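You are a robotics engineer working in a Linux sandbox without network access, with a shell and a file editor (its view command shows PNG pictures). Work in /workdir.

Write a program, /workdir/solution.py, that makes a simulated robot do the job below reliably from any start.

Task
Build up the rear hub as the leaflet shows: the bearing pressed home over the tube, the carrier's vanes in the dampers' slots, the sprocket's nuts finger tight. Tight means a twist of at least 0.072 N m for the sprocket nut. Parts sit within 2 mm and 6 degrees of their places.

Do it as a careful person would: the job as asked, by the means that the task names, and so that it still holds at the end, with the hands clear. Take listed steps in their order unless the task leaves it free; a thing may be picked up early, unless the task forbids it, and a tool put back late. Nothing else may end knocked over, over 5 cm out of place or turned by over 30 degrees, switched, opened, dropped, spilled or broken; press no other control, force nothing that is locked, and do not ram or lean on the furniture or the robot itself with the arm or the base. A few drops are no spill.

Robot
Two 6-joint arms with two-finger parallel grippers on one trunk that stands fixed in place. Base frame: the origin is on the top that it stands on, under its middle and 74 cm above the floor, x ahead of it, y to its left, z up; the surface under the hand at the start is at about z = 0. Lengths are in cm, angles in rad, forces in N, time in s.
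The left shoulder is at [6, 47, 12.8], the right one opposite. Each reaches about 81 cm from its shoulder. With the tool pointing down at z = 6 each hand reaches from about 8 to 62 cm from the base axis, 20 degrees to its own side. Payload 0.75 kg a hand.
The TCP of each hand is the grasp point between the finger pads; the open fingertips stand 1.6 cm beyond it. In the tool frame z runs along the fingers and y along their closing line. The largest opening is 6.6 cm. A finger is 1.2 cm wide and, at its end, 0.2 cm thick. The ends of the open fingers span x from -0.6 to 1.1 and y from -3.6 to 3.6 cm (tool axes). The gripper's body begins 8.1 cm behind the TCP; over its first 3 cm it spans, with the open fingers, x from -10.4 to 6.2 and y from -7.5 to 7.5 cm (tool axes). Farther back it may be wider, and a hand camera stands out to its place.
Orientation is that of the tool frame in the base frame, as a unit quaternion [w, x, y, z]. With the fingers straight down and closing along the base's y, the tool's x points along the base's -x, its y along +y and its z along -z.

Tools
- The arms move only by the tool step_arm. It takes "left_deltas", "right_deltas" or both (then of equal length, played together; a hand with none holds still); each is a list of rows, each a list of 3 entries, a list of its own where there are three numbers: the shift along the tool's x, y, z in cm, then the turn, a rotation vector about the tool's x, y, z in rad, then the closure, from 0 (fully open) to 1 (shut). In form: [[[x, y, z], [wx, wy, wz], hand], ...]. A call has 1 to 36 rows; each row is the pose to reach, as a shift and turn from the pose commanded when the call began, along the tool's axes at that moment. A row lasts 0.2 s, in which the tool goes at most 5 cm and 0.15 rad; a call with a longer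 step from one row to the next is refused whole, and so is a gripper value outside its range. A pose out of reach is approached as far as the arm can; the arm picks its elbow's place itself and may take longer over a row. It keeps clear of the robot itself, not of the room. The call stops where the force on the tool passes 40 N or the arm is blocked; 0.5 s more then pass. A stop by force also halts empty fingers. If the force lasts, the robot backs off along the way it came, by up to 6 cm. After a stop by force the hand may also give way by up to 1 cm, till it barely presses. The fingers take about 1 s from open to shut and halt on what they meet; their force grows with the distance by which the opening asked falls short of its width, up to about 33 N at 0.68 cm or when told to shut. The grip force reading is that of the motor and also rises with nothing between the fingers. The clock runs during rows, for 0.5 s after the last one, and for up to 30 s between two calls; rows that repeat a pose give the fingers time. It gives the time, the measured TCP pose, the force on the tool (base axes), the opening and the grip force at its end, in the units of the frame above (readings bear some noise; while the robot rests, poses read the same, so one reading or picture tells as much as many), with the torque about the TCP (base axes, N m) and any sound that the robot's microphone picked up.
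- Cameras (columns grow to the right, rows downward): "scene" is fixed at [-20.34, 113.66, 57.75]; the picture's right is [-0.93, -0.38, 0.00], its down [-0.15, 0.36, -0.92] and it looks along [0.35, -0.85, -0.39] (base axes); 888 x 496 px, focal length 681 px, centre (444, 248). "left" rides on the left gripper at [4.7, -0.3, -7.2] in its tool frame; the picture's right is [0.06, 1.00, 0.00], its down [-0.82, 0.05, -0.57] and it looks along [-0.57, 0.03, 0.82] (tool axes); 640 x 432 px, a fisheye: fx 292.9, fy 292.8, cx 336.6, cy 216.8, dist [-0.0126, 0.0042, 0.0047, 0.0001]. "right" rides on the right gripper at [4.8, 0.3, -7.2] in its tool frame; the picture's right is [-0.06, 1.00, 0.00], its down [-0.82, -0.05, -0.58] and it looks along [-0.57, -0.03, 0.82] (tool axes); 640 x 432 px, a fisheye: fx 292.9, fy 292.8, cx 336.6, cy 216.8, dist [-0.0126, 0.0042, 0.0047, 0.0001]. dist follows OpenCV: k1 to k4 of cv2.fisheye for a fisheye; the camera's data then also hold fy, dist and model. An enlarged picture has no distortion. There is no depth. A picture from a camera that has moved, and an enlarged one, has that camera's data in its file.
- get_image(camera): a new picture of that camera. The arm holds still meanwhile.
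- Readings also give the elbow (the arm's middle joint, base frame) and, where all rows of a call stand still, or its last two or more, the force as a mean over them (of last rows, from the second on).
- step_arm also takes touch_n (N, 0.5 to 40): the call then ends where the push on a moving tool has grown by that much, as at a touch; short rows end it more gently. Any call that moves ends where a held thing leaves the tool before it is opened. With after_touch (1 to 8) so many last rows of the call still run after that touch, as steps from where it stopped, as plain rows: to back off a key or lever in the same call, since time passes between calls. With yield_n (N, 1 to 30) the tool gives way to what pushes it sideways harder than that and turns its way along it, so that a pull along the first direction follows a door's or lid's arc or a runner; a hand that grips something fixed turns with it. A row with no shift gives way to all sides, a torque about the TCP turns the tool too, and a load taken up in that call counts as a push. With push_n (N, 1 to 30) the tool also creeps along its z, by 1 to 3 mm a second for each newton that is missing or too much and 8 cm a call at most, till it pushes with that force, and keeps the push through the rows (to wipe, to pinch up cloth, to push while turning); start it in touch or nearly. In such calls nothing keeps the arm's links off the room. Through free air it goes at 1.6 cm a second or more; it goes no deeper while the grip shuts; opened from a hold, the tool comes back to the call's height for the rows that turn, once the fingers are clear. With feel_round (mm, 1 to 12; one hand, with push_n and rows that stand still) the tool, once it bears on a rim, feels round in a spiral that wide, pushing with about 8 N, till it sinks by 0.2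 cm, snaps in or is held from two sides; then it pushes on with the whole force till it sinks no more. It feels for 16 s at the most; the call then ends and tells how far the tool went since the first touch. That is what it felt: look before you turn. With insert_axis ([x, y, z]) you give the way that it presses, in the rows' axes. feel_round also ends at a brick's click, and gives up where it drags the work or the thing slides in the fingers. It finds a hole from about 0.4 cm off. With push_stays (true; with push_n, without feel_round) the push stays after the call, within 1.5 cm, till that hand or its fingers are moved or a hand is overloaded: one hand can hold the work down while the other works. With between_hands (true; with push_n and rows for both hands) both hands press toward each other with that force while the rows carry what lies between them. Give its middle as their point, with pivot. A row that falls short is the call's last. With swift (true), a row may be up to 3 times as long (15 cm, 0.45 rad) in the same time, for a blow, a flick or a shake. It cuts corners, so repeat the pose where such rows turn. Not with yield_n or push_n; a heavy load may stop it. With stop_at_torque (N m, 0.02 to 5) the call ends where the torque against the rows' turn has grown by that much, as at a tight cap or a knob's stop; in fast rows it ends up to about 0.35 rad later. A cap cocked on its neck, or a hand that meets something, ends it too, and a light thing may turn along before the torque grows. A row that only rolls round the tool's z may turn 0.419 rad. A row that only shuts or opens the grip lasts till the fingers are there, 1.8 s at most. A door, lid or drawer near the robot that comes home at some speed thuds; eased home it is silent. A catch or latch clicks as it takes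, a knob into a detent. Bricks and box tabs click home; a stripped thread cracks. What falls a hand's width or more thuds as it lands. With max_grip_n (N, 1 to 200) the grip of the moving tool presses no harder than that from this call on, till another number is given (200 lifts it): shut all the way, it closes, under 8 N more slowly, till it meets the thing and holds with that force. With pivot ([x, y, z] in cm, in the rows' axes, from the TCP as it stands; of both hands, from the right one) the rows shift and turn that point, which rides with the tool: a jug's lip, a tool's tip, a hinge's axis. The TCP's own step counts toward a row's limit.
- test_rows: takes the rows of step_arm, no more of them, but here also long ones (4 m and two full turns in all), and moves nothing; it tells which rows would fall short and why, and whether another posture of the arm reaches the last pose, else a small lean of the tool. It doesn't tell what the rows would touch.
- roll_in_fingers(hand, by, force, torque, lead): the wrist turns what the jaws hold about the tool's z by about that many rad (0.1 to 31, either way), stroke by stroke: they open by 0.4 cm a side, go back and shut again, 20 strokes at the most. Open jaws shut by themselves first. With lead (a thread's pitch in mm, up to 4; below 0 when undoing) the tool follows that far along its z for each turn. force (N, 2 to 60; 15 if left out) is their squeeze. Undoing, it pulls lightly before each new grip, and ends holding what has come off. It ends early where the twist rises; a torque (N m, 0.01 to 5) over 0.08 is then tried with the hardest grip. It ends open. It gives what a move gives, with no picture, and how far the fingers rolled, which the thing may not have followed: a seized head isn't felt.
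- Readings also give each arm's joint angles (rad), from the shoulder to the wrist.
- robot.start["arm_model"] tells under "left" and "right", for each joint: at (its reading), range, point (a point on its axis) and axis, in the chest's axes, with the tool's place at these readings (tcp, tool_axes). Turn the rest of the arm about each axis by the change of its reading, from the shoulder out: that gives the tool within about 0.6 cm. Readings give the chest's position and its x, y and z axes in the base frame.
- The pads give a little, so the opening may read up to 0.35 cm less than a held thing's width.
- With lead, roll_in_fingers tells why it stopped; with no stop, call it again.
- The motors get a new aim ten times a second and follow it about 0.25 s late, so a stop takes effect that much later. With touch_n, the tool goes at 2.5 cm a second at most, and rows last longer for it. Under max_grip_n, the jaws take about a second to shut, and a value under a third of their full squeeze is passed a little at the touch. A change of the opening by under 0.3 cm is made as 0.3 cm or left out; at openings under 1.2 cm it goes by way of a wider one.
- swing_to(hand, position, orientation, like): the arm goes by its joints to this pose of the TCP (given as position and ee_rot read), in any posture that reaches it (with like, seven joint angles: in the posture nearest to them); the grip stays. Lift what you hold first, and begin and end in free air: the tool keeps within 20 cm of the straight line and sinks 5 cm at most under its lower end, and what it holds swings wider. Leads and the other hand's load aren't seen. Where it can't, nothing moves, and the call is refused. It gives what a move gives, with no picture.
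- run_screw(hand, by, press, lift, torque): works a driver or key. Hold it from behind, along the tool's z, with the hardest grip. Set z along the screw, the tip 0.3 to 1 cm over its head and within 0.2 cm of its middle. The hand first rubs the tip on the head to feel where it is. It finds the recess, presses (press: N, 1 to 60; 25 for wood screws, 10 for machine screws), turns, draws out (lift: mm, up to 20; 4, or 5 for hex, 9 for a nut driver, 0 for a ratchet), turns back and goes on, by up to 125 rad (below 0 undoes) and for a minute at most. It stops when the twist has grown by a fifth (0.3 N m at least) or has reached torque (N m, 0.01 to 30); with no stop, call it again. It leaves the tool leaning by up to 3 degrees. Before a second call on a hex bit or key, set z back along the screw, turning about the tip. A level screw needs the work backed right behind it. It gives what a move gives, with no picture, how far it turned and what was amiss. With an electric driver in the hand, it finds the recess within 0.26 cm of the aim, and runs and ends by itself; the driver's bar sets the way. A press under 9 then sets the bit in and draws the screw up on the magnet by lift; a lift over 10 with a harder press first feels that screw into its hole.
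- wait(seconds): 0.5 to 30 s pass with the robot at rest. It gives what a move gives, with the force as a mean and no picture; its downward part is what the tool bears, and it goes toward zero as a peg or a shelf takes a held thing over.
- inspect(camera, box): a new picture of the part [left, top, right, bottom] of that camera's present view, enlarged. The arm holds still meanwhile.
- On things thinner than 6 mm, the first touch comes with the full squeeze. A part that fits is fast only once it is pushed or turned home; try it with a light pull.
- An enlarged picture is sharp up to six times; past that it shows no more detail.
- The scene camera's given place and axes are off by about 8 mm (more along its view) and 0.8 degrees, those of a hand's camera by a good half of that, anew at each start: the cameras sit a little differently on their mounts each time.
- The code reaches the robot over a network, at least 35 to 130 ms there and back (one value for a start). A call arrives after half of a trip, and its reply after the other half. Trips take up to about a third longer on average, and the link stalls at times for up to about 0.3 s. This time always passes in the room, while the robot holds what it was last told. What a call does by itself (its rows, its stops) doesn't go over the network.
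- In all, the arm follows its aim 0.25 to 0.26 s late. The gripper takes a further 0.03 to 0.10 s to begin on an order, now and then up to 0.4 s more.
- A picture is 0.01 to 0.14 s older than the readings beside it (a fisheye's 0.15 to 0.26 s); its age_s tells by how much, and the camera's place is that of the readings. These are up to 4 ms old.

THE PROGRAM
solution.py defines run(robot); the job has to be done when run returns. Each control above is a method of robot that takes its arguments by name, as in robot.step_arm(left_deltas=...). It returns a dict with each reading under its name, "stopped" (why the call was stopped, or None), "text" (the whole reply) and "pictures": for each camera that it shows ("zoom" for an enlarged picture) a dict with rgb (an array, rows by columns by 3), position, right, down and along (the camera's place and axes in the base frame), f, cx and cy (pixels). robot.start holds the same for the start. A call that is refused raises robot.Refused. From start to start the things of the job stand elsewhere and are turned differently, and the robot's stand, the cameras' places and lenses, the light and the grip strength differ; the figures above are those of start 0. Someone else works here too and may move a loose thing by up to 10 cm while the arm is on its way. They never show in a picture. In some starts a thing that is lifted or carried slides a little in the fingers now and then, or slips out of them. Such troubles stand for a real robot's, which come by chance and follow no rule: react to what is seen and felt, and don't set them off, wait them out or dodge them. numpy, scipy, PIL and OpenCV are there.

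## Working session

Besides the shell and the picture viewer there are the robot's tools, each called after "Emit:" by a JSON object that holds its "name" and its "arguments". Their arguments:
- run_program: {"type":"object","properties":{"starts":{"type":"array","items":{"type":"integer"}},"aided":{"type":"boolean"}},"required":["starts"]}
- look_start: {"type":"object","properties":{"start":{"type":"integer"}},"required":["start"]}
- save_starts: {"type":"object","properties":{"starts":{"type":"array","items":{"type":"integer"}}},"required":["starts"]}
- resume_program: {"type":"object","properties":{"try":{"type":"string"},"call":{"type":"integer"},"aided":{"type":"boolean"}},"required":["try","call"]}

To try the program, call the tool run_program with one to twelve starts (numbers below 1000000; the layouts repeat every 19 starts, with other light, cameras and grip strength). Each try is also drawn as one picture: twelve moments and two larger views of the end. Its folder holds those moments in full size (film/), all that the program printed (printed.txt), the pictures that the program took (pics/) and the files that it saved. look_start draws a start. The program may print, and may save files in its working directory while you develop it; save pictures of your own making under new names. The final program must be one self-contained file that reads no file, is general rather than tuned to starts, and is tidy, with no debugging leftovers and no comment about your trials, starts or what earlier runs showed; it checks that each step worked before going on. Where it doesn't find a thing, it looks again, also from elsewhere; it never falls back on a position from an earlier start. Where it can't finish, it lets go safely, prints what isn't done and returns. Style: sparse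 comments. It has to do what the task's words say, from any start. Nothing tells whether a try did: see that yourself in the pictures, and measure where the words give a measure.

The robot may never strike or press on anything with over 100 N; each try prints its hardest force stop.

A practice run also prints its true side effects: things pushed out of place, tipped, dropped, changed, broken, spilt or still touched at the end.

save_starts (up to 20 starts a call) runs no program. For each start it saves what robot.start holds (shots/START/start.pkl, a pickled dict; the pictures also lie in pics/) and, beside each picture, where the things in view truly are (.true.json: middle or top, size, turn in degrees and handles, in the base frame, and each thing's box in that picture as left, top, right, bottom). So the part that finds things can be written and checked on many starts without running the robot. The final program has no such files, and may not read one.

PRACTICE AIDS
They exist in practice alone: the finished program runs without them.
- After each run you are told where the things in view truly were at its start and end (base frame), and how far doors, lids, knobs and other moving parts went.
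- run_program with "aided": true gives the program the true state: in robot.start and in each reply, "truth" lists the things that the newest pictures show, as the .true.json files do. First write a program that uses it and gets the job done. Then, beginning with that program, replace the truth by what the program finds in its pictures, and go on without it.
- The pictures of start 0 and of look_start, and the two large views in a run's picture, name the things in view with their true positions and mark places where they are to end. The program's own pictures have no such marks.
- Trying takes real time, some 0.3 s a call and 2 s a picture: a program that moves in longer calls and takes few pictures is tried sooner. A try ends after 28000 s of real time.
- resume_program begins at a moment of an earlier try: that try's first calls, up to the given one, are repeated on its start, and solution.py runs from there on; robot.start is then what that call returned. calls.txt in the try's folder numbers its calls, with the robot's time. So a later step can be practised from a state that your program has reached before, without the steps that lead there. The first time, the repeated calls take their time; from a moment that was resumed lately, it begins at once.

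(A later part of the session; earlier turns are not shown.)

```bash
cd /workdir && ls && cat mk.sh && wc -l src/*.py
```

```text
__pycache__
c1.py
c2.py
c3.py
c4.py
c5.py
cs.py
cs2.py
d1.py
d2.py
d3.py
d4.py
d5.py
d6.py
dd.py
dev.py
devrobot.py
drops.py
ev.py
f1.py
f2.py
f3.py
f4.py
f5.py
f6.py
f7.py
gt.py
gt240.pkl
gt241.pkl
gt242.pkl
gt243.pkl
gt244.pkl
gt245.pkl
gt246.pkl
gt248.pkl
gt250.pkl
gt257.pkl
gv.py
hp.py
lay.py
lg.py
loc.py
lv.py
m1.py
m2.py
m3.py
meas.py
mem.py
mk.sh
mont.py
pic.py
pics
pl.py
rp.py
runs
s1.py
s2.py
s3.py
s4.py
s5.py
s6.py
s7.py
shots
sl.py
sl1.pkl
sl2.pkl
sl3.py
sl4.py
sl5.py
sl6.py
sl7.py
sm.sh
solution.py
src
src_old
src_v2
src_v3
src_v4
src_v5
src_v6
src_v7
src_v8
src_v9
st.py
start0
sub.py
sv.py
t1.py
t2.py
t3.py
t4.py
t5.py
tmp
vt.py
x1.py
x10.py
x11.py
x12.py
x13.py
x14.py
x15.py
x2.py
x2a.py
x3.py
x4.py
x4a.py
x5.py
x6.py
x7.py
x8.py
x9.py
xdev.py
xdrop.py
xlib.py
xres.py
#!/bin/bash
# mk.sh extra...  builds solution.py from src + extras
cd /workdir; cat src/[a-y]_*.py "$@" > solution.py; python3 -m py_compile solution.py
   358 src/a_geom.py
   206 src/b_view.py
    77 src/c_kin.py
   244 src/d_arm.py
    37 src/e_cal.py
   320 src/f_table.py
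    73 src/g_grips.py
   361 src/h_bench.py
   425 src/i_job.py
  2101 total
```

```bash
cd /workdir && cat sm.sh; cat lg.py; ls runs | tail -12; grep -n "does not get" src/*.py; for d in runs/054_start518 runs/054_start500; do cat $d/printed.txt | head -30; done
```

```text
#!/bin/bash
# sm.sh RUNNO: hitches per start
for d in runs/$1_start*; do echo "== ${d#runs/} $(grep -c . $d/calls.txt) calls; $(grep -i 'not done' $d/printed.txt | cut -c1-200)"; grep -E "HITCH|FIND|PLAY" $d/trace.txt | sed 's/!! HITCH//; s/; the commanded.*//; s/(the readings.*//; s/  */ /g' | cut -c1-110 | head -${2:-25}; done
import pickle,sys,numpy as np
L=pickle.load(open(sys.argv[1]+'/log.pkl','rb'));a,b=int(sys.argv[2]),int(sys.argv[3]);s=sys.argv[4] if len(sys.argv)>4 else None
for i in range(a,min(b+1,len(L))):
    n,k,r=L[i]
    side=s or ('left' if 'left_deltas' in k else 'right' if 'right_deltas' in k else k.get('camera','left'))
    rows=k.get(side+'_deltas')
    d='' if not rows else 'n%d last %s %s c%.2f'%(len(rows),np.round(rows[-1][0],2),np.round(rows[-1][1],2),rows[-1][2])
    o={x:y for x,y in k.items() if 'deltas' not in x}
    print(i,n,side[0],d,o,'t',r.get('clock'),'p',r.get(side+'_position'),'F',r.get(side+'_contact_force'),'M',r.get(side+'_moment'),'w',r.get(side+'_width'),'q6',(r.get(side+'_joint angles') or [0])[-1],r.get('heard') or '',(r.get('stopped') or '')[:60])
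052_start515
052_start516
052_start517
052_start518
053_start413
054_start500
054_start504
054_start505
054_start506
054_start516
054_start517
054_start518
src/d_arm.py:135:            raise Hitch('the hand does not get to its place')
src/i_job.py:325:            raise Hitch('the nut does not get tight')
tube: the hand does not get to its place
calls 788 hitches 1
carrier: the hand does not get to its place
calls 764 hitches 1
```

```bash
cd /workdir && cat src/d_arm.py src/h_bench.py
```

```text
class Hitch(Exception):
    """Something didn't go as planned, and the step has to be tried afresh."""


class Unclear(Hitch):
    """A picture doesn't show how a part sits in the fingers."""


class Missing(Hitch):
    """A search of the whole table has not found a part."""


class Arm:
    """One arm, steered by where its hand truly is: the joints' zero errors and their play are allowed for."""
    PLAY = np.array([2.5, 12, 7.5, 2, 2, 2]) / 1000
    STIFFNESS = np.array([400, 370, 250, 100, 100, 100])
    OPEN = 6.6

    def __init__(self, robot, side):
        self.robot, self.side = robot, side
        self.links = Linkage(robot.start['arm_model'][side], robot.start['chest position'])
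        self.zero, self.slack, self.closure = np.zeros(6), np.zeros(6), 0.0
        self.load = self.grip = self.held = None
        self.parked, self.sounds = False, ''
        self.note(robot.start)
        self.lens = View(robot.start['pictures'][side])
        self.mount = self.nominal_mount = inv(self.hand) @ self.lens.told
        self.finger_matches = []

    def note(self, reply):
        w, x, y, z = reply[self.side + '_ee_rot']
        tool = frame(reply[self.side + '_position'], Rotation.from_quat([x, y, z, w]).as_matrix())
        self.q = self.links.joints(tool @ TIP)
        self.width, self.push = reply[self.side + '_width'], reply[self.side + '_contact_force'][2]
        self.twist, self.stopped = reply[self.side + '_moment'][2], reply.get('stopped')
        self.sounds += str(reply.get('heard') or '')

    @property
    def hand(self):
        return self.links.hand(self.q + self.zero)

    @property
    def height(self):
        return self.hand[2, 3]

    @property
    def hold(self):
        """The grip as it is now, with any sliding of the load."""
        return Grip(inv(self.held), self.grip.width, self.grip.opening)

    def camera(self, q):
        return self.links.hand(q + self.zero) @ self.mount

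    def reaches(self, H):
        q = self.links.joints(H) - self.zero
        return bool(((q > self.links.LOW) & (q < self.links.HIGH)).all())

    def bearing(self, T):
        return np.arctan2(*(T[:2, 3] - self.links.shoulder[:2])[::-1])

    def span(self, T):
        return norm(T[:2, 3] - self.links.shoulder[:2])

    def aloft(self, inward, span, lean=0.0):
        """A pose high over the table, swung that far from straight ahead towards the other arm."""
        return self.links.on_course([-np.sign(self.links.shoulder[1]) * inward, span, 11.5, 0, -lean, 0])

    def path(self, start, goal, pace):
        a, b = self.links.course(start), self.links.course(goal)
        d = b - a
        travel = norm([d[0] * max(a[1], b[1]), d[1], d[2]])
        turn = norm(d[3:5]) + abs(d[0] + d[5])
        n = max(travel / pace, turn / 0.13)
        ramp = np.r_[0.35, 0.7] if n > 3 else np.zeros(0)
        steps = np.r_[ramp, np.ones(int(np.ceil(max(n - 2 * ramp.sum(), 1)))), ramp[::-1]]
        return [self.links.on_course(a + d * t) for t in np.cumsum(steps) / steps.sum()]

    def send(self, rows, may_stop=False, **options):
        rows = [[list(map(float, r[3:])), list(map(float, r[:3])), float(self.closure)] for r in rows]
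        self.note(self.robot.step_arm(**{self.side + '_deltas': rows}, **options))
        if self.stopped:
            self.slack = np.zeros(6)
        if self.load and self.width < max(self.grip.width - 0.6, self.grip.width / 2):
            lost, self.load = self.load, None
            lost.lose(self.hand @ self.held)
            raise Hitch(f'the {lost.shape.name} slipped out of the fingers')
        if self.stopped and not may_stop:
            raise Hitch(self.stopped)

    def follow(self, poses, hold=1):
        """Plays hand poses as rows, each joint being led by its play in the direction that it moves."""
        poses = list(poses)
        while poses:
            before = latest = self.q
            slack, rows = self.slack, []
            origin = last = self.links.hand(before + slack) @ TIP
            while poses and len(rows) < 28:
                aim = self.links.joints(poses.pop(0)) - self.zero
                moves = abs(aim - latest) > self.PLAY / 5 + 0.0005
                slack, latest = np.where(moves, np.sign(aim - latest) * self.PLAY, slack), np.where(moves, aim, latest)
                step = offset(last, self.links.hand(aim + slack) @ TIP)
                n = int(max(norm(step[:3]) / 0.145, norm(step[3:]) / 4.7)) + 1
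                rows += [offset(origin, last @ nudge(step * (k + 1) / n)) for k in range(n)]
                last = last @ nudge(step)
            self.send((rows + rows[-1:] * hold)[:36])
            moved = abs(self.q - before) > 0.003
            self.slack = np.where(moved, slack, np.clip(aim + slack - self.q, -self.PLAY, self.PLAY))

    def move(self, *goals, pace=4.0, hold=1):
        poses = [self.hand]
        for goal in goals:
            poses += self.path(poses[-1], goal, pace)
        self.follow(poses[1:], hold)

    def rise(self, dz, pace=1.5, along=UP):
        self.move(raised(self.hand, dz, along), pace=pace)

    def line_up(self, goal, point=(0, 0, 0), along=UP):
        """Comes down to just over the goal, so that every large joint ends turning one way, and trims the rest."""
        self.move(frame((*polar(0.65, self.bearing(goal) + PI / 2), 0)) @ raised(goal, 2.6, along), pace=3, hold=0)
        self.move(raised(goal, 1.7, along), raised(goal, 0.7, along), pace=0.5)
        for trims in range(7):
            H = self.hand
            here = put(H, point)
            over = here[2] - put(goal, point)[2]
            miss = put(raised(goal, over, along), point) - here
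            if norm(miss) < 0.05 and over < 0.45 or trims == 6:
                break
            bend = np.clip(miss[:2] @ polar(1, self.bearing(H)), -0.15, 0.15) / self.links.palm
            trimmed = frame(here + miss) @ leaning(bend, self.bearing(H)) @ frame(-here) @ H
            self.move(raised(trimmed, -0.4 * max(over, 0), along), pace=0.5)
        if norm(miss) > 0.25:
            raise Hitch('the hand does not get to its place')

    def lower(self, z, step=0.45, along=UP):
        """Goes down to a height in short steps, and stops early where it touches something."""
        least = self.push
        for _ in range(int((self.height - z) / step) + 6):
            left = self.height - z
            if left < 0.08 or self.push > least + 3.5:
                return
            least = min(least + 0.7, self.push)
            self.rise(-min(step, left - 0.1 * (left > 0.4)), 0.4, along)

    def bear(self, force, rows):
        """Leads the joints by as much as they give under a straight downward push of this force."""
        before, slack, tip = self.q, self.slack, self.links.hand(self.q)[2, 3]
        levers = np.array([tip - self.links.hand(before + 1e-4 * e)[2, 3] for e in np.eye(6)]) * 100
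        lead = force * levers / self.STIFFNESS
        origin = self.links.hand(before + slack) @ TIP
        aims = [before + slack + (lead - slack) * min(k / rows, 1) for k in range(1, rows + 3)]
        self.send([offset(origin, self.links.hand(aim) @ TIP) for aim in aims], may_stop=True)
        if not self.stopped:
            self.slack = lead + before - self.q

    def drag(self, goal):
        """Works the hand level to a place, against the friction of what it grips, and lets go."""
        self.bear(0, 1)
        for _ in range(3):
            H = self.hand
            rest = (goal - H)[:3, 3] * (1, 1, 0)
            if norm(rest) < 0.5:
                break
            parts = np.linspace(0, 1, min(int(norm(rest) / 0.7) + 2, 35))
            aims = [self.links.joints(frame(t * rest) @ H) - self.zero + self.slack for t in (*parts[1:], 1)]
            origin = self.links.hand(self.q + self.slack) @ TIP
            self.send([offset(origin, self.links.hand(aim) @ TIP) for aim in aims])
            self.slack = aims[-1] - self.q
        before = self.q
        self.jaws(self.grip.opening)
        self.slack += before - self.q
        self.bear(0, 3)

    def ease(self, goal):
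        """Takes the weight of what the hand grips, sets it down at a pose close by, and lets go."""
        self.bear(-6.5, 3)
        self.slack = np.zeros(6)
        for _ in range(3):
            self.move(raised(goal, 0.22), pace=0.5)
            if apart(goal, self.hand) < 0.05:
                break
        self.move(goal, pace=0.5)
        self.jaws(self.grip.opening)

    def feel_round(self):
        """Bearing lightly on a rim, circles till the held part sinks."""
        down = -(self.hand @ TIP)[2, :3]
        self.send([np.zeros(6)] * 2, may_stop=True, push_n=5, feel_round=3, insert_axis=down.tolist())

    def roll(self, angle, pace, sink=0.0, **options):
        n = int(abs(angle) / pace) + 1
        self.send([np.r_[0, 0, angle, 0, 0, sink] * min(k / n, 1) for k in range(1, n + 3)], **options)

    def set_opening(self, width):
        self.closure = np.clip(1 - width / self.OPEN, 0, 1)

    def jaws(self, width):
        self.set_opening(width)
        self.send([np.zeros(6)])

    def pinch(self, grip, sure=True):
        """Shuts the fingers, and again a little higher if they met something else; True if the width is right."""
        leeway = np.clip(0.1 * grip.width, 0.12, 0.2) if sure else 0.4
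        self.jaws(0)
        if sure and self.width > grip.width + leeway:
            self.jaws(grip.opening)
            self.rise(0.18)
            self.jaws(0)
        return abs(self.width - grip.width) < leeway

    def look(self, points=None, box=(176, 0, 496, 320)):
        """An enlarged picture, of these places if any are given, with the fingers masked."""
        if points is not None:
            uv = self.lens.pixels(put(inv(self.camera(self.q)), points))
            low, high = uv.min(0), uv.max(0)
            half = np.clip((high - low).max() / 2, 54, 214)
            middle = np.clip((low + high) / 2, half, self.lens.size - half)
            box = [*(middle - half), *(middle + half)]
        view = View(self.robot.inspect(camera=self.side, box=[int(v) for v in box])['pictures']['zoom'])
        view.arm, view.q, view.pose = self, self.q, self.camera(self.q)
        view.load = self.load and (self.load.shape, inv(self.mount) @ self.held)
        for side in (-1, 1) if self.finger_matches else ():
            view.block(put(inv(self.mount), finger_body(self.width, side)))
        return view

    def find_mount(self):
        """Finds how the camera sits on the hand from pictures of the fingers."""
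        views = []
        for width in (1.0, 3.6, self.OPEN):
            self.jaws(width)
            views.append((self.look(box=(186, 70, 486, 370)), finger_edges(self.width)))
        view, shape = views[1]
        starts = [C for depth in (-1.4, -0.7, 0, 0.7, 1.4)
                  for C in view.seek(shape, frame((0, 0, depth)) @ inv(self.nominal_mount), 1.6)]
        tries = [[v.fit(s, C, [0.015] * 3 + [0.5] * 3, reaches=(12, 8, 5, 3, 2, 1.5)) for v, s in views]
                 for C in starts]
        best = max(tries, key=lambda matches: sum(m.score for m in matches))
        if min(m.score for m in best) < 0.45:
            raise Hitch('the fingers do not show clearly')
        info = sum(m.info for m in best) + np.diag([4e3] * 3 + [1] * 3)
        pull = sum(m.info @ offset(best[1].pose, m.pose) for m in best)
        self.mount, self.finger_matches = inv(best[1].pose @ nudge(np.linalg.solve(info, pull))), best


class Bench(Table):
    """Moving about over the table, looking closely, picking up and setting down."""
    SWEEPS = ([(1.5, 22, 0), (0.95, 22, 0), (0.4, 22, 0), (-0.15, 22, 0), (-0.15, 39, 0.1), (0.25, 39, 0.1),
               (0.65, 39, 0.1), (1.05, 39, 0.1), (1.45, 39, 0.1)],
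              [(-0.3, 31, 0), (0.1, 31, 0), (0.5, 31, 0), (0.9, 31, 0), (1.3, 31, 0), (1.25, 45, 0.1), (0.85, 45, 0.1),
               (0.45, 46, 0.05), (0.05, 46, 0.05)])

    def __init__(self, robot):
        super().__init__([Arm(robot, side) for side in ('left', 'right')])
        self.failures, self.setbacks = 0, []

    def effort(self, arm, H, opening, ignore=(), rise=3.5):
        """How awkward a pose of the hand is; infinite where it can't be taken."""
        P, margin = put(H, hand_points(opening)), np.clip(2.1 - 0.3 * self.failures, 0.3, 1.5)
        if (P[:, 2].min() < -0.03 or P[:len(RAIL) + len(HOUSING), 2].min() < 1 or not arm.reaches(H)
                or not arm.reaches(raised(H, rise, slant(H))) or not self.off_fixtures(P, margin)
                or H[2, 3] < 10 and norm(P[:len(RAIL), :2] - arm.links.shoulder[:2], axis=1).min() < 10.8):
            return np.inf
        P = np.vstack([P, P + slant(H), P + 2 * slant(H)])
        gaps = np.array([1.2] + [min(t.gap(P).min(), 1.2) for t in self.near(P, 1.2, ignore)])
        if gaps.min() < 0.12:
            return np.inf
        q = arm.links.joints(H)
        strain = 0.05 * q[5] ** 2 + 4 * max(0.8 - q[2], 0) + 2 * abs(q[3])
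        return strain + 3.5 * ((1.2 - gaps) ** 2).sum() + 0.25 * self.repeats(arm, H)

    def repeats(self, arm, H):
        """How many axes this pose shares with those in which the present step has failed at the same place."""
        return sum(((H * T).sum(0)[:3] > 0.993).sum() for one, T in self.setbacks if one is arm and apart(H, T) < 4)

    def easiest(self, arm, poses, grip, ignore=(), rise=3.5, lean=1.0):
        """The least effort of holding a part at one of these poses, and that pose."""
        efforts = [(self.effort(arm, pose @ grip.pose, grip.opening, ignore, rise), pose) for pose in poses
                   if pose[2, :3] @ grip.pose[:3, 2] > np.cos(lean)]
        return min(efforts, key=lambda entry: entry[0], default=(np.inf, None))

    def plan(self, things, onward=lambda thing, arm, grip: 0, push=0 * UP):
        """The easiest (thing, arm, grip, thing's pose) to pick, given what `onward` says the rest costs.

        For a push, one finger has to be behind the thing."""
        ways = [(thing, arm, grip) for thing in things for arm in self.arms if arm.span(thing.pose) < 80
                for grip in (all_round_grips if thing.askew else upright_grips)(thing.shape)]
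        least, best = np.inf, None
        for thing, arm, grip in sorted(ways, key=lambda way: way[2].cost):
            if grip.cost < least:
                poses = [P for P in turned(thing.pose, thing.shape.fold or 16)
                         if abs((P @ grip.pose)[:3, 1] @ push) >= 0.87 * norm(push)
                         and (not thing.askew or self.can_close(P @ grip.pose, grip, thing))]
                rise = self.clearance(thing, thing.pose @ grip.pose)
                cost, pose = self.easiest(arm, poses, grip, self.beneath(thing), rise)
                cost += grip.cost + (onward(thing, arm, grip) if cost + grip.cost < least else 0)
                if cost < least:
                    least, best = cost, (thing, arm, grip, pose)
        return best

    def can_close(self, H, grip, thing):
< truncated lines 303-339 >
...l)
        for reach in (46, 38, 30):
            if all(self.off_fixtures(put(H, P), 1.0) and arm.reaches(H) for H in poses[2:-2]):
                break
            a, b = arm.links.course(start), arm.links.course(goal)
            a[1], b[1] = np.clip([a[1], b[1]], 22, reach)
            poses = self.route(arm, start, arm.links.on_course(a), arm.links.on_course(b), goal)
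        rise = arm.path(start, poses[0], 2.0) if poses[0][2, 3] > start[2, 3] + 0.2 else []
        fall = arm.path(poses[-1], goal, 2.0) if poses[-1][2, 3] > goal[2, 3] + 0.2 else []
        arm.parked = False
        arm.follow(rise + poses[1:] + fall)

    def park(self, arm):
        if not arm.parked:
            self.drive(arm, arm.aloft(0, 22))
            arm.parked = True

    def travel(self, arm, goal):
        self.park(next(other for other in self.arms if other is not arm))
        self.drive(arm, goal)

    def sweep(self, arm, stations):
        views = []
        for H in (arm.aloft(*station) for station in stations):
            if self.off_fixtures(put(H, hand_points(arm.OPEN)), 3):
                self.travel(arm, H)
                views.append(arm.look())
        return views

    def vantage(self, arm, point, distance, twist=0.0, leans=(0, 0.15, 0.3, 0.45, 0.6)):
        """A pose from which the camera has a point in clear view over the fingertips, or None."""
        bearing = arm.bearing(frame(point))
        for lean, away in ((lean, distance + more) for lean in leans for more in (0, 2, 4)):
            H = leaning(lean, bearing) @ upright(yaw=bearing + twist)
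            camera = H @ arm.mount
            H = frame(point - away * put(camera, (0, -0.3, 0.954)) + (away - 1) * camera[:3, 3]) @ H
            H = frame((*polar(max(21 - arm.span(H), 0), arm.bearing(H)), 0)) @ H
            if self.effort(arm, H, arm.OPEN, rise=0) < np.inf and H[2, 3] > self.headroom(arm, H):
                return H
        return None

    def watcher(self, point):
        arm = min(self.arms, key=lambda a: abs(a.span(frame(point)) - 34) + 15 * bool(a.load) + 6 * a.parked)
        if not arm.load:
            arm.set_opening(arm.OPEN)
        return arm

    def circle(self, point, distance, points=None):
        """Pictures of a place from three sides."""
        arm, views = self.watcher(point), []
        poses = [self.vantage(arm, point, distance, twist) for twist in (0, 2.1, -2.1, 1, -1)]
        poses = [H for H in poses if H is not None]
        for H in sorted(poses[:3], key=lambda H: arm.links.joints(H)[5] * np.copysign(1, -arm.q[5])):
            self.travel(arm, H)
            views.append(arm.look(points, box=(166, 0, 506, 340)))
        return views

    def locate(self, thing, centre):
        """Looks for a part that may lie any way near a place: broadly first, then closely."""
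        shape, (base, places) = thing.shape, self.seats(thing.shape)
        views = self.circle(centre, 27)
        if views and self.crown.known and norm(self.crown.xy - centre[:2]) < 14:
            match = self.match(views[0], self.crown, 3)
            if match.score > 0.5:
                self.place(self.crown, levelled(views[0].pose @ match.pose))
        seats = [base.pose @ P for P in places[::4 if len(places) > 4 else 1] if base.fitted]
        broad, pose = self.identify(shape, views, centre, 12, seats)
        if broad > 0.12:
            centre, spread = put(pose, shape.middle), 0.4 + 0.2 * shape.extent
            views = self.circle(centre, 18 + shape.extent, centre + max(shape.extent + 1, 3.5) * DIRECTIONS[::8])
            close, pose = self.identify(shape, views, centre, spread, [pose, overturned(shape, pose)])
            if close > max(0.1, min(0.2, 0.34 - broad)):
                self.note_find(thing, pose)
        return thing.known

    def glance_round(self, things, last):
        """Looks for things that stand upright round the place of one that has been moved."""
        for shift in ((0, 0, 0), (0, 9, 0), (0, -9, 0), (9, 0, 0), (-9, 0, 0)):
            arm = self.watcher(last.middle)
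            H = self.vantage(arm, put(upright(*last.xy, last.rest, arm.bearing(last.pose)), shift), 31)
            if H is not None:
                self.travel(arm, H)
                self.take_stock([arm.look(box=(156, 0, 516, 360))])
                if any(t.known for t in things):
                    return True
        return False

    def suspects(self, views, near):
        """Places within reach where the pictures show something that isn't accounted for."""
        clues = Counter(clue for view in views for clue in view.clues(1.0, 5, 15))
        places = []
        for xy in sorted(clues, key=lambda xy: norm(near - xy) / clues[xy]):
            T = upright(*xy)
            if (xy[0] > -3 and abs(xy[1]) < 58 and norm(xy) > 6 and min(arm.span(T) for arm in self.arms) < 66
                    and all(apart(T, other) > 9 for other in places)):
                places.append(T)
        return [T[:3, 3] + 2 * UP for T in places[:6]]

    def look_for(self, things):
        """Looks round their last places, and then all over the table, till one of these things is found."""
        thing = max(things, key=lambda t: t.pose is not None)
        near = self.hub.xy if thing.pose is None else thing.xy
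        if thing.pose is not None and not thing.dropped and self.glance_round(things, thing):
            return
        if thing.pose is not None and not thing.fitted and self.locate(thing, np.r_[near, 4]):
            return
        for stations in self.SWEEPS:
            views = [view for arm in self.arms for view in self.sweep(arm, stations)]
            self.take_stock(views)
            if any(t.known for t in things) or not thing.fitted and any(
                    self.locate(thing, place) for place in self.suspects(views, near) + [np.r_[self.hub.xy, 6]]):
                return
        raise Missing(f'no {thing.shape.name} is to be seen')

    def covers(self, view, thing):
        """The shapes that may hide a part of this thing, as the camera has them."""
        near = [t for t in self.standing([thing]) if apart(t.pose, thing.pose) < 16 and t.top > thing.rest]
        return [(t.shape, inv(view.pose) @ t.pose) for t in near] + ([view.load] if view.load else [])

    def match(self, view, thing, spread, sigma=None):
        shape, others = thing.shape, self.covers(view, thing)
        if thing.askew:
            sigma = motions(frame(shape.middle, thing.pose[:3, :3].T)) @ np.diag([0.03] * 3 + [0.4, 0.4, 0.1])
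            return view.fit(shape, inv(view.pose) @ thing.pose, sigma, others, (14, 10, 7, 5, 3, 2, 1.5))
        C = inv(view.pose) @ at_height(thing.pose, thing.rest)
        turns = np.arange(-2, 3) * 0.3 / shape.radius if shape.fold else (0.0,)
        sigma = sigma or (0.006, 0.006, 0.2 if shape.fold else 0.01, 1, 1, 0.08)
        starts = [C] + (view.seek(shape, C, spread, turns, others) if spread else [])
        return max((view.fit(shape, D, sigma, others) for D in starts), key=lambda m: m.score)

    def best_turn(self, view, thing, match, sigma):
        """Tries every turn of a round part, as its teeth or holes also match when they are some pitches off."""
        view, matches = copy(view), []
        for k in range(18):
            view.pose = thing.pose @ inv(match.pose @ upright(yaw=k * PI / 36))
            matches.append(self.match(view, thing, 0, sigma))
        best = max(matches, key=lambda m: m.score)
        return best if best.score > matches[0].score + 0.04 else match

    def sight(self, arm, thing, spread=1.5, sigma=None):
        """Looks where exactly a resting thing is; returns the picture, placed by that thing."""
        view = arm.look(thing.bounds(spread + 0.3))
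        match = self.match(view, thing, spread, sigma)
        if match.score < (0.35 if thing.askew else 0.5) - 0.03 * min(self.failures, 4):
            self.miss(thing)
            raise Hitch(f'the {thing.shape.name} is not where it was')
        if thing.shape in LARGE and not thing.askew and not (arm.load and arm.load.shape in LARGE):
            match = self.best_turn(view, thing, match, sigma)
        self.place(thing, view.pose @ match.pose if thing.askew else levelled(view.pose @ match.pose))
        view.pose = thing.pose @ inv(match.pose)
        return view

    def sight_load(self, arm):
        """Looks how the part sits in the fingers; returns how far it has slid."""
        shape, C = arm.load.shape, inv(arm.mount) @ arm.held
        if shape is DAMPER:
            shape = shape.squeezed(arm.held[1, :3], 0.04)
        view = arm.look(put(arm.hand @ arm.held, drum(shape.radius + 0.8, shape.height)))
        to_part = motions(inv(arm.held))
        firm, slid = (to_part @ np.diag(sigma) for sigma in ((0.006, 0.01, 0.008, 0.06, 0.03, 0.06),
                                                             (0.01, 0.12, 0.012, 0.4, 0.04, 0.4)))
        match = view.fit(shape, C, firm, reaches=(5, 3, 2, 1.5))
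        starts = [inv(arm.mount) @ nudge((0, pitch, 0, x, 0, z)) @ arm.held
                  for pitch in np.arange(-3, 4) * 0.17 for x in (-0.7, -0.3, 0, 0.3, 0.7) for z in (0, -0.4)]
        other = max((view.fit(shape, D, slid, reaches=(12, 8, 5, 3, 2, 1.5)) for D in starts), key=lambda m: m.score)
        if other.score > match.score + 0.07:
            match = other
        if match.score < 0.35:
            raise Unclear(f'the {shape.name} sits badly in the fingers')
        before, arm.held = arm.held, arm.mount @ match.pose
        return norm(put(before, drum(shape.radius, 0)) - put(arm.held, drum(shape.radius, 0)), axis=1).max()

    def grasp(self, thing, arm, grip, pose):
        """Looks at a thing from just above, and closes the fingers on it; returns where it stood."""
        turn, goal = inv(thing.pose) @ pose, pose @ grip.pose
        arm.set_opening(grip.opening)
        self.travel(arm, raised(goal, self.clearance(thing, goal), slant(goal)))
        self.sight(arm, self.crown if thing.fitted else thing)
        pose = thing.pose @ turn
        goal, along = pose @ grip.pose, slant(goal)
        if not thing.askew and self.effort(arm, raised(goal, 0.15), grip.opening, self.beneath(thing), 0) == np.inf:
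            raise Hitch(f'the {thing.shape.name} needs another grip')
        over, roomy = min(thing.top - goal[2, 3], 2.0), grip.opening - grip.width > 1.45
        arm.line_up(raised(goal, min(over, 0.4) if roomy else over + 0.2, along), along=along)
        arm.lower(goal[2, 3], 0.6, along)
        if arm.height < goal[2, 3] - 0.18:
            arm.rise(goal[2, 3] - arm.height, along=along)
        if arm.height > goal[2, 3] + 0.35 or not arm.pinch(grip, sure=not thing.askew):
            grip.cost += 0.7
            if thing.askew:
                thing.lose(thing.pose)
            raise Hitch(f'the fingers have not got the {thing.shape.name}')
        arm.grip, arm.held = Grip(grip.pose, arm.width, grip.opening), inv(grip.pose)
        arm.held[[0, 2], 3] = (inv(arm.hand) @ pose)[[0, 2], 3]
        return thing.pose

    def pick(self, thing, arm, grip, pose):
        self.grasp(thing, arm, grip, pose)
        arm.load = thing
        arm.rise(2.5, pace=1)

    def let_go(self, arm):
        thing, arm.load = arm.load, None
        thing.pose, thing.askew = right_way_up(thing.shape, arm.hand @ arm.held), True
        top = thing.top
        if tilt(thing.pose) < 0.2:
            thing.pose, thing.rest, thing.askew = levelled(thing.pose, 0.0), 0.0, False
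        else:
            thing.lose(thing.pose)
        arm.jaws(arm.width + np.clip(arm.grip.opening - arm.grip.width, 0.8, 1.6) / 2)
        arm.rise(max(top - arm.height, 0) + 3.5, along=slant(arm.hand))

    def free_spots(self, arm, thing, lane):
        """Bare places in easy reach, away from the hub's lane, nearest first."""
        grid = np.array([(x, y) for x in range(12, 50, 2) for y in range(-42, 43, 2)], float)
        r, spans = thing.shape.radius, norm(grid - arm.links.shoulder[:2], axis=1)
        room = off_segment(grid, *(lane or [self.hub.xy] * 2)) - HUB.radius - r - 4
        for other in self.standing([thing]):
            room = np.minimum(room, norm(grid - other.xy, axis=1) - r - other.shape.radius)
        cost = norm(grid - thing.xy, axis=1) + 10 * np.maximum(4.5 - room, 0) + 6 * np.maximum(abs(spans - 35) - 11, 0)
        spots = [grid[i] for i in np.argsort(cost) if room[i] > 1]
        return [upright(*xy) for xy in spots if self.off_fixtures(drum(r + 4, 1, xy))]

    def best_rest(self, arm, shape, grip, spots):
        """The cost and the hand's pose for putting a held part on one of the spots, as nearly upright as can be."""
        up = grip.pose[2, :3] * (np.copysign(1, grip.pose[2, 2]) if shape.reversible else 1)
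        angle = np.arccos(np.clip(up[2], -1, 1))
        for lean in [a for a in (angle, 1.3, 1.1, 0.95, 0.85, 0.75, 0.65, 0.5, 0.3, 0) if a <= min(angle, 1.3)]:
            pose = frame(R=tipping(up, lean).T) @ inv(grip.pose)
            foot = put(pose, shape.edges[:, :3])[:, 2].min()
            tips = put(pose @ grip.pose, hand_points(grip.opening))[:, 2].min()
            drop = np.clip(foot - tips, 0, 0.35 * (1 + self.failures // 3))
            pose = frame((*-put(pose, shape.middle)[:2], drop - foot)) @ pose
            for spot in spots:
                cost, best = self.easiest(arm, [T @ pose for T in turned(spot, 16)], grip, lean=1.4)
                if cost < 2 + self.failures // 3:
                    return cost + 8 * max(angle - lean - 0.15, 0) + 8 * drop, best @ grip.pose
        return np.inf, None

    def set_down(self, arm, lane=None):
        """Puts what the hand holds on a bare place of the table."""
        thing = arm.load
        thing.pose = arm.hand @ arm.held
        spots = self.free_spots(arm, thing, lane)[::4][:10 + 10 * self.failures]
        for close in (False, True):
            goal = self.best_rest(arm, thing.shape, arm.hold, spots)[1]
            if goal is None:
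                raise Hitch(f'there is no room for the {thing.shape.name}')
            self.travel(arm, raised(goal, 2.5))
            if not close:
                with suppress(Unclear):
                    self.sight_load(arm)
        arm.move(raised(goal, 1.0), pace=0.7)
        arm.lower(goal[2, 3] - 0.3, 0.3)
        self.let_go(arm)

    def shift(self, things, lane=None):
        """Stands one of these things on a free place, or else a neighbour that keeps the fingers off it."""
        spots = cache(lambda thing, arm: self.free_spots(arm, thing, lane)[:40:12])
        near = self.near(things[0].points, 4, things)
        for group in (things, [t for t in near if t in self.loose() and t.shape is not SPROCKET]):
            way = self.plan(group, lambda t, arm, grip: self.best_rest(arm, t.shape, grip, spots(t, arm))[0])
            if way:
                self.pick(*way)
                self.set_down(way[1], lane)
                return
        raise Hitch(f'the {things[0].shape.name} is out of reach')
```

```bash
cd /workdir && grep -n "HITCH" -B12 -A3 runs/054_start518/trace.txt | cut -c1-200 | head -40; grep -n "HITCH" -B12 -A3 runs/054_start500/trace.txt | cut -c1-200 | head -40
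```

```text
42- 156    match l hub 0.57 n452 [0.09 0.06 1.36 deg | -0.01 0.01 0.00] true d(0.6 -0.0) z[0.0, 7.1] yaw -2 tilt 0
43- 156    match l hub 0.63 n450 [0.10 0.05 0.99 deg | -0.00 0.01 0.00] true d(0.6 -0.0) z[0.0, 7.1] yaw -1 tilt 0
44- 156    match l hub 0.57 n450 [0.10 0.04 0.93 deg | -0.00 0.01 0.00] true d(0.6 -0.0) z[0.0, 7.1] yaw -1 tilt 0
45- 156    match l hub 0.58 n450 [0.10 0.04 0.19 deg | -0.00 0.01 0.00] true d(0.6 -0.0) z[0.0, 7.1] yaw -0 tilt 0
46- 156    match l hub 0.60 n448 [0.10 0.03 1.56 deg | -0.00 0.01 0.00] true d(0.6 -0.0) z[0.0, 7.1] yaw -2 tilt 0
47- 156    match l hub 0.63 n449 [0.11 0.01 -1.00 deg | -0.00 0.01 0.00] true d(0.6 -0.0) z[0.0, 7.1] yaw 1 tilt 0
48- 156    match l hub 0.58 n448 [0.11 0.02 -0.15 deg | -0.00 0.01 0.00] true d(0.6 -0.0) z[0.0, 7.1] yaw -0 tilt 0
49- 156    match l hub 0.57 n448 [0.11 -0.00 1.45 deg | -0.00 0.01 0.00] true d(0.6 -0.0) z[0.0, 7.1] yaw -2 tilt 0
50- 156    match l hub 0.63 n447 [0.11 -0.02 1.98 deg | -0.00 0.01 0.00] true d(0.6 -0.0) z[0.0, 7.1] yaw -2 tilt 0
51- 156    match l hub 0.60 n447 [0.11 -0.02 -0.54 deg | -0.00 0.01 0.00] true d(0.6 -0.0) z[0.0, 7.1] yaw 0 tilt 0
52- 156    match l hub 0.60 n448 [0.12 -0.03 2.64 deg | 0.00 0.01 0.00] true d(0.6 -0.0) z[0.0, 7.1] yaw -3 tilt 0
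53- 156    match l hub 0.61 n447 [0.11 -0.04 -0.60 deg | 0.00 0.01 0.00] true d(0.6 -0.0) z[0.0, 7.1] yaw 0 tilt 0
54: 164 !! HITCH the hand does not get to its place
55- 165    lane (array([41.407,  7.994]), array([21.,  0.])) []
56- 165  GRASP hub left (41.41 7.99 0.03 | 19.1 tilt 0.0) span 53 cost 0.0 q5 0.1 w 4.70/6.4 tilt 0
57- 167    match l hub 0.75 n464 [-0.14 0.38 -0.12 deg | 0.01 0.03 0.00] true d(0.7 -0.0) z[0.0, 7.1] yaw 0 tilt 0
285- 337    match r carrier 0.43 n351 [0.03 0.02 -0.14 deg | -0.00 0.00 -0.00] true d(0.4 -0.1) z[0.0, 4.6] yaw 0 tilt 0
286- 337    match r carrier 0.43 n351 [0.03 0.02 -4.93 deg | -0.00 0.00 -0.00] true d(0.4 -0.1) z[0.0, 4.6] yaw 5 tilt 0
287- 337    match r carrier 0.43 n352 [0.03 0.03 0.25 deg | -0.00 0.00 -0.00] true d(0.4 -0.1) z[0.0, 4.6] yaw -0 tilt 0
288- 337    match r carrier 0.45 n346 [0.04 0.01 13.15 deg | -0.00 0.00 -0.00] true d(0.4 -0.1) z[0.0, 4.6] yaw -13 tilt 0
289- 337    match r carrier 0.47 n347 [0.04 0.01 9.97 deg | -0.00 0.00 -0.01] true d(0.4 -0.1) z[0.0, 4.6] yaw -10 tilt 0
290- 337    match r carrier 0.47 n348 [0.04 0.01 5.06 deg | -0.00 0.00 -0.00] true d(0.4 -0.1) z[0.0, 4.6] yaw -5 tilt 0
291- 337    match r carrier 0.48 n347 [0.05 0.02 0.09 deg | -0.00 0.00 -0.00] true d(0.4 -0.1) z[0.0, 4.6] yaw -0 tilt 0
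292- 337    match r carrier 0.76 n349 [0.02 -0.02 5.00 deg | 0.00 0.00 0.00] true d(0.4 -0.1) z[0.0, 4.6] yaw -5 tilt 0
293- 347    lower left 0.06 push 0.2
294- 348    grasped w 3.58 push 0.6 [0.00 0.00 0.00 deg | -0.02 -0.04 -0.05]
295- 351    match r hub 0.76 n155 [0.14 -0.11 0.41 deg | -0.02 -0.07 0.03] true d(0.4 -0.1) z[0.0, 7.1] yaw -1 tilt 0
296- 353    held 0.17/0.69 slid 0.06 [-0.15 -0.38 -0.11 deg | 0.00 -0.06 -0.06] w 3.58 true d(0.4 -0.0) z[10.6, 15.4] yaw -0 tilt 1
297: 361 !! HITCH the hand does not get to its place
298- 361    lane (array([23.54, -0.9 ]), array([24., -1.])) []
299- 363    match r hub 0.74 n116 [-0.07 0.18 0.44 deg | -0.11 -0.08 0.03] true d(0.5 -0.0) z[0.0, 7.1] yaw -1 tilt 0
300- 365    held 0.23/0.68 slid 0.03 [-0.25 -0.51 -0.15 deg | 0.01 -0.06 -0.05] w 3.58 true d(0.4 -0.1) z[10.4, 15.0] yaw 0 tilt 0
```

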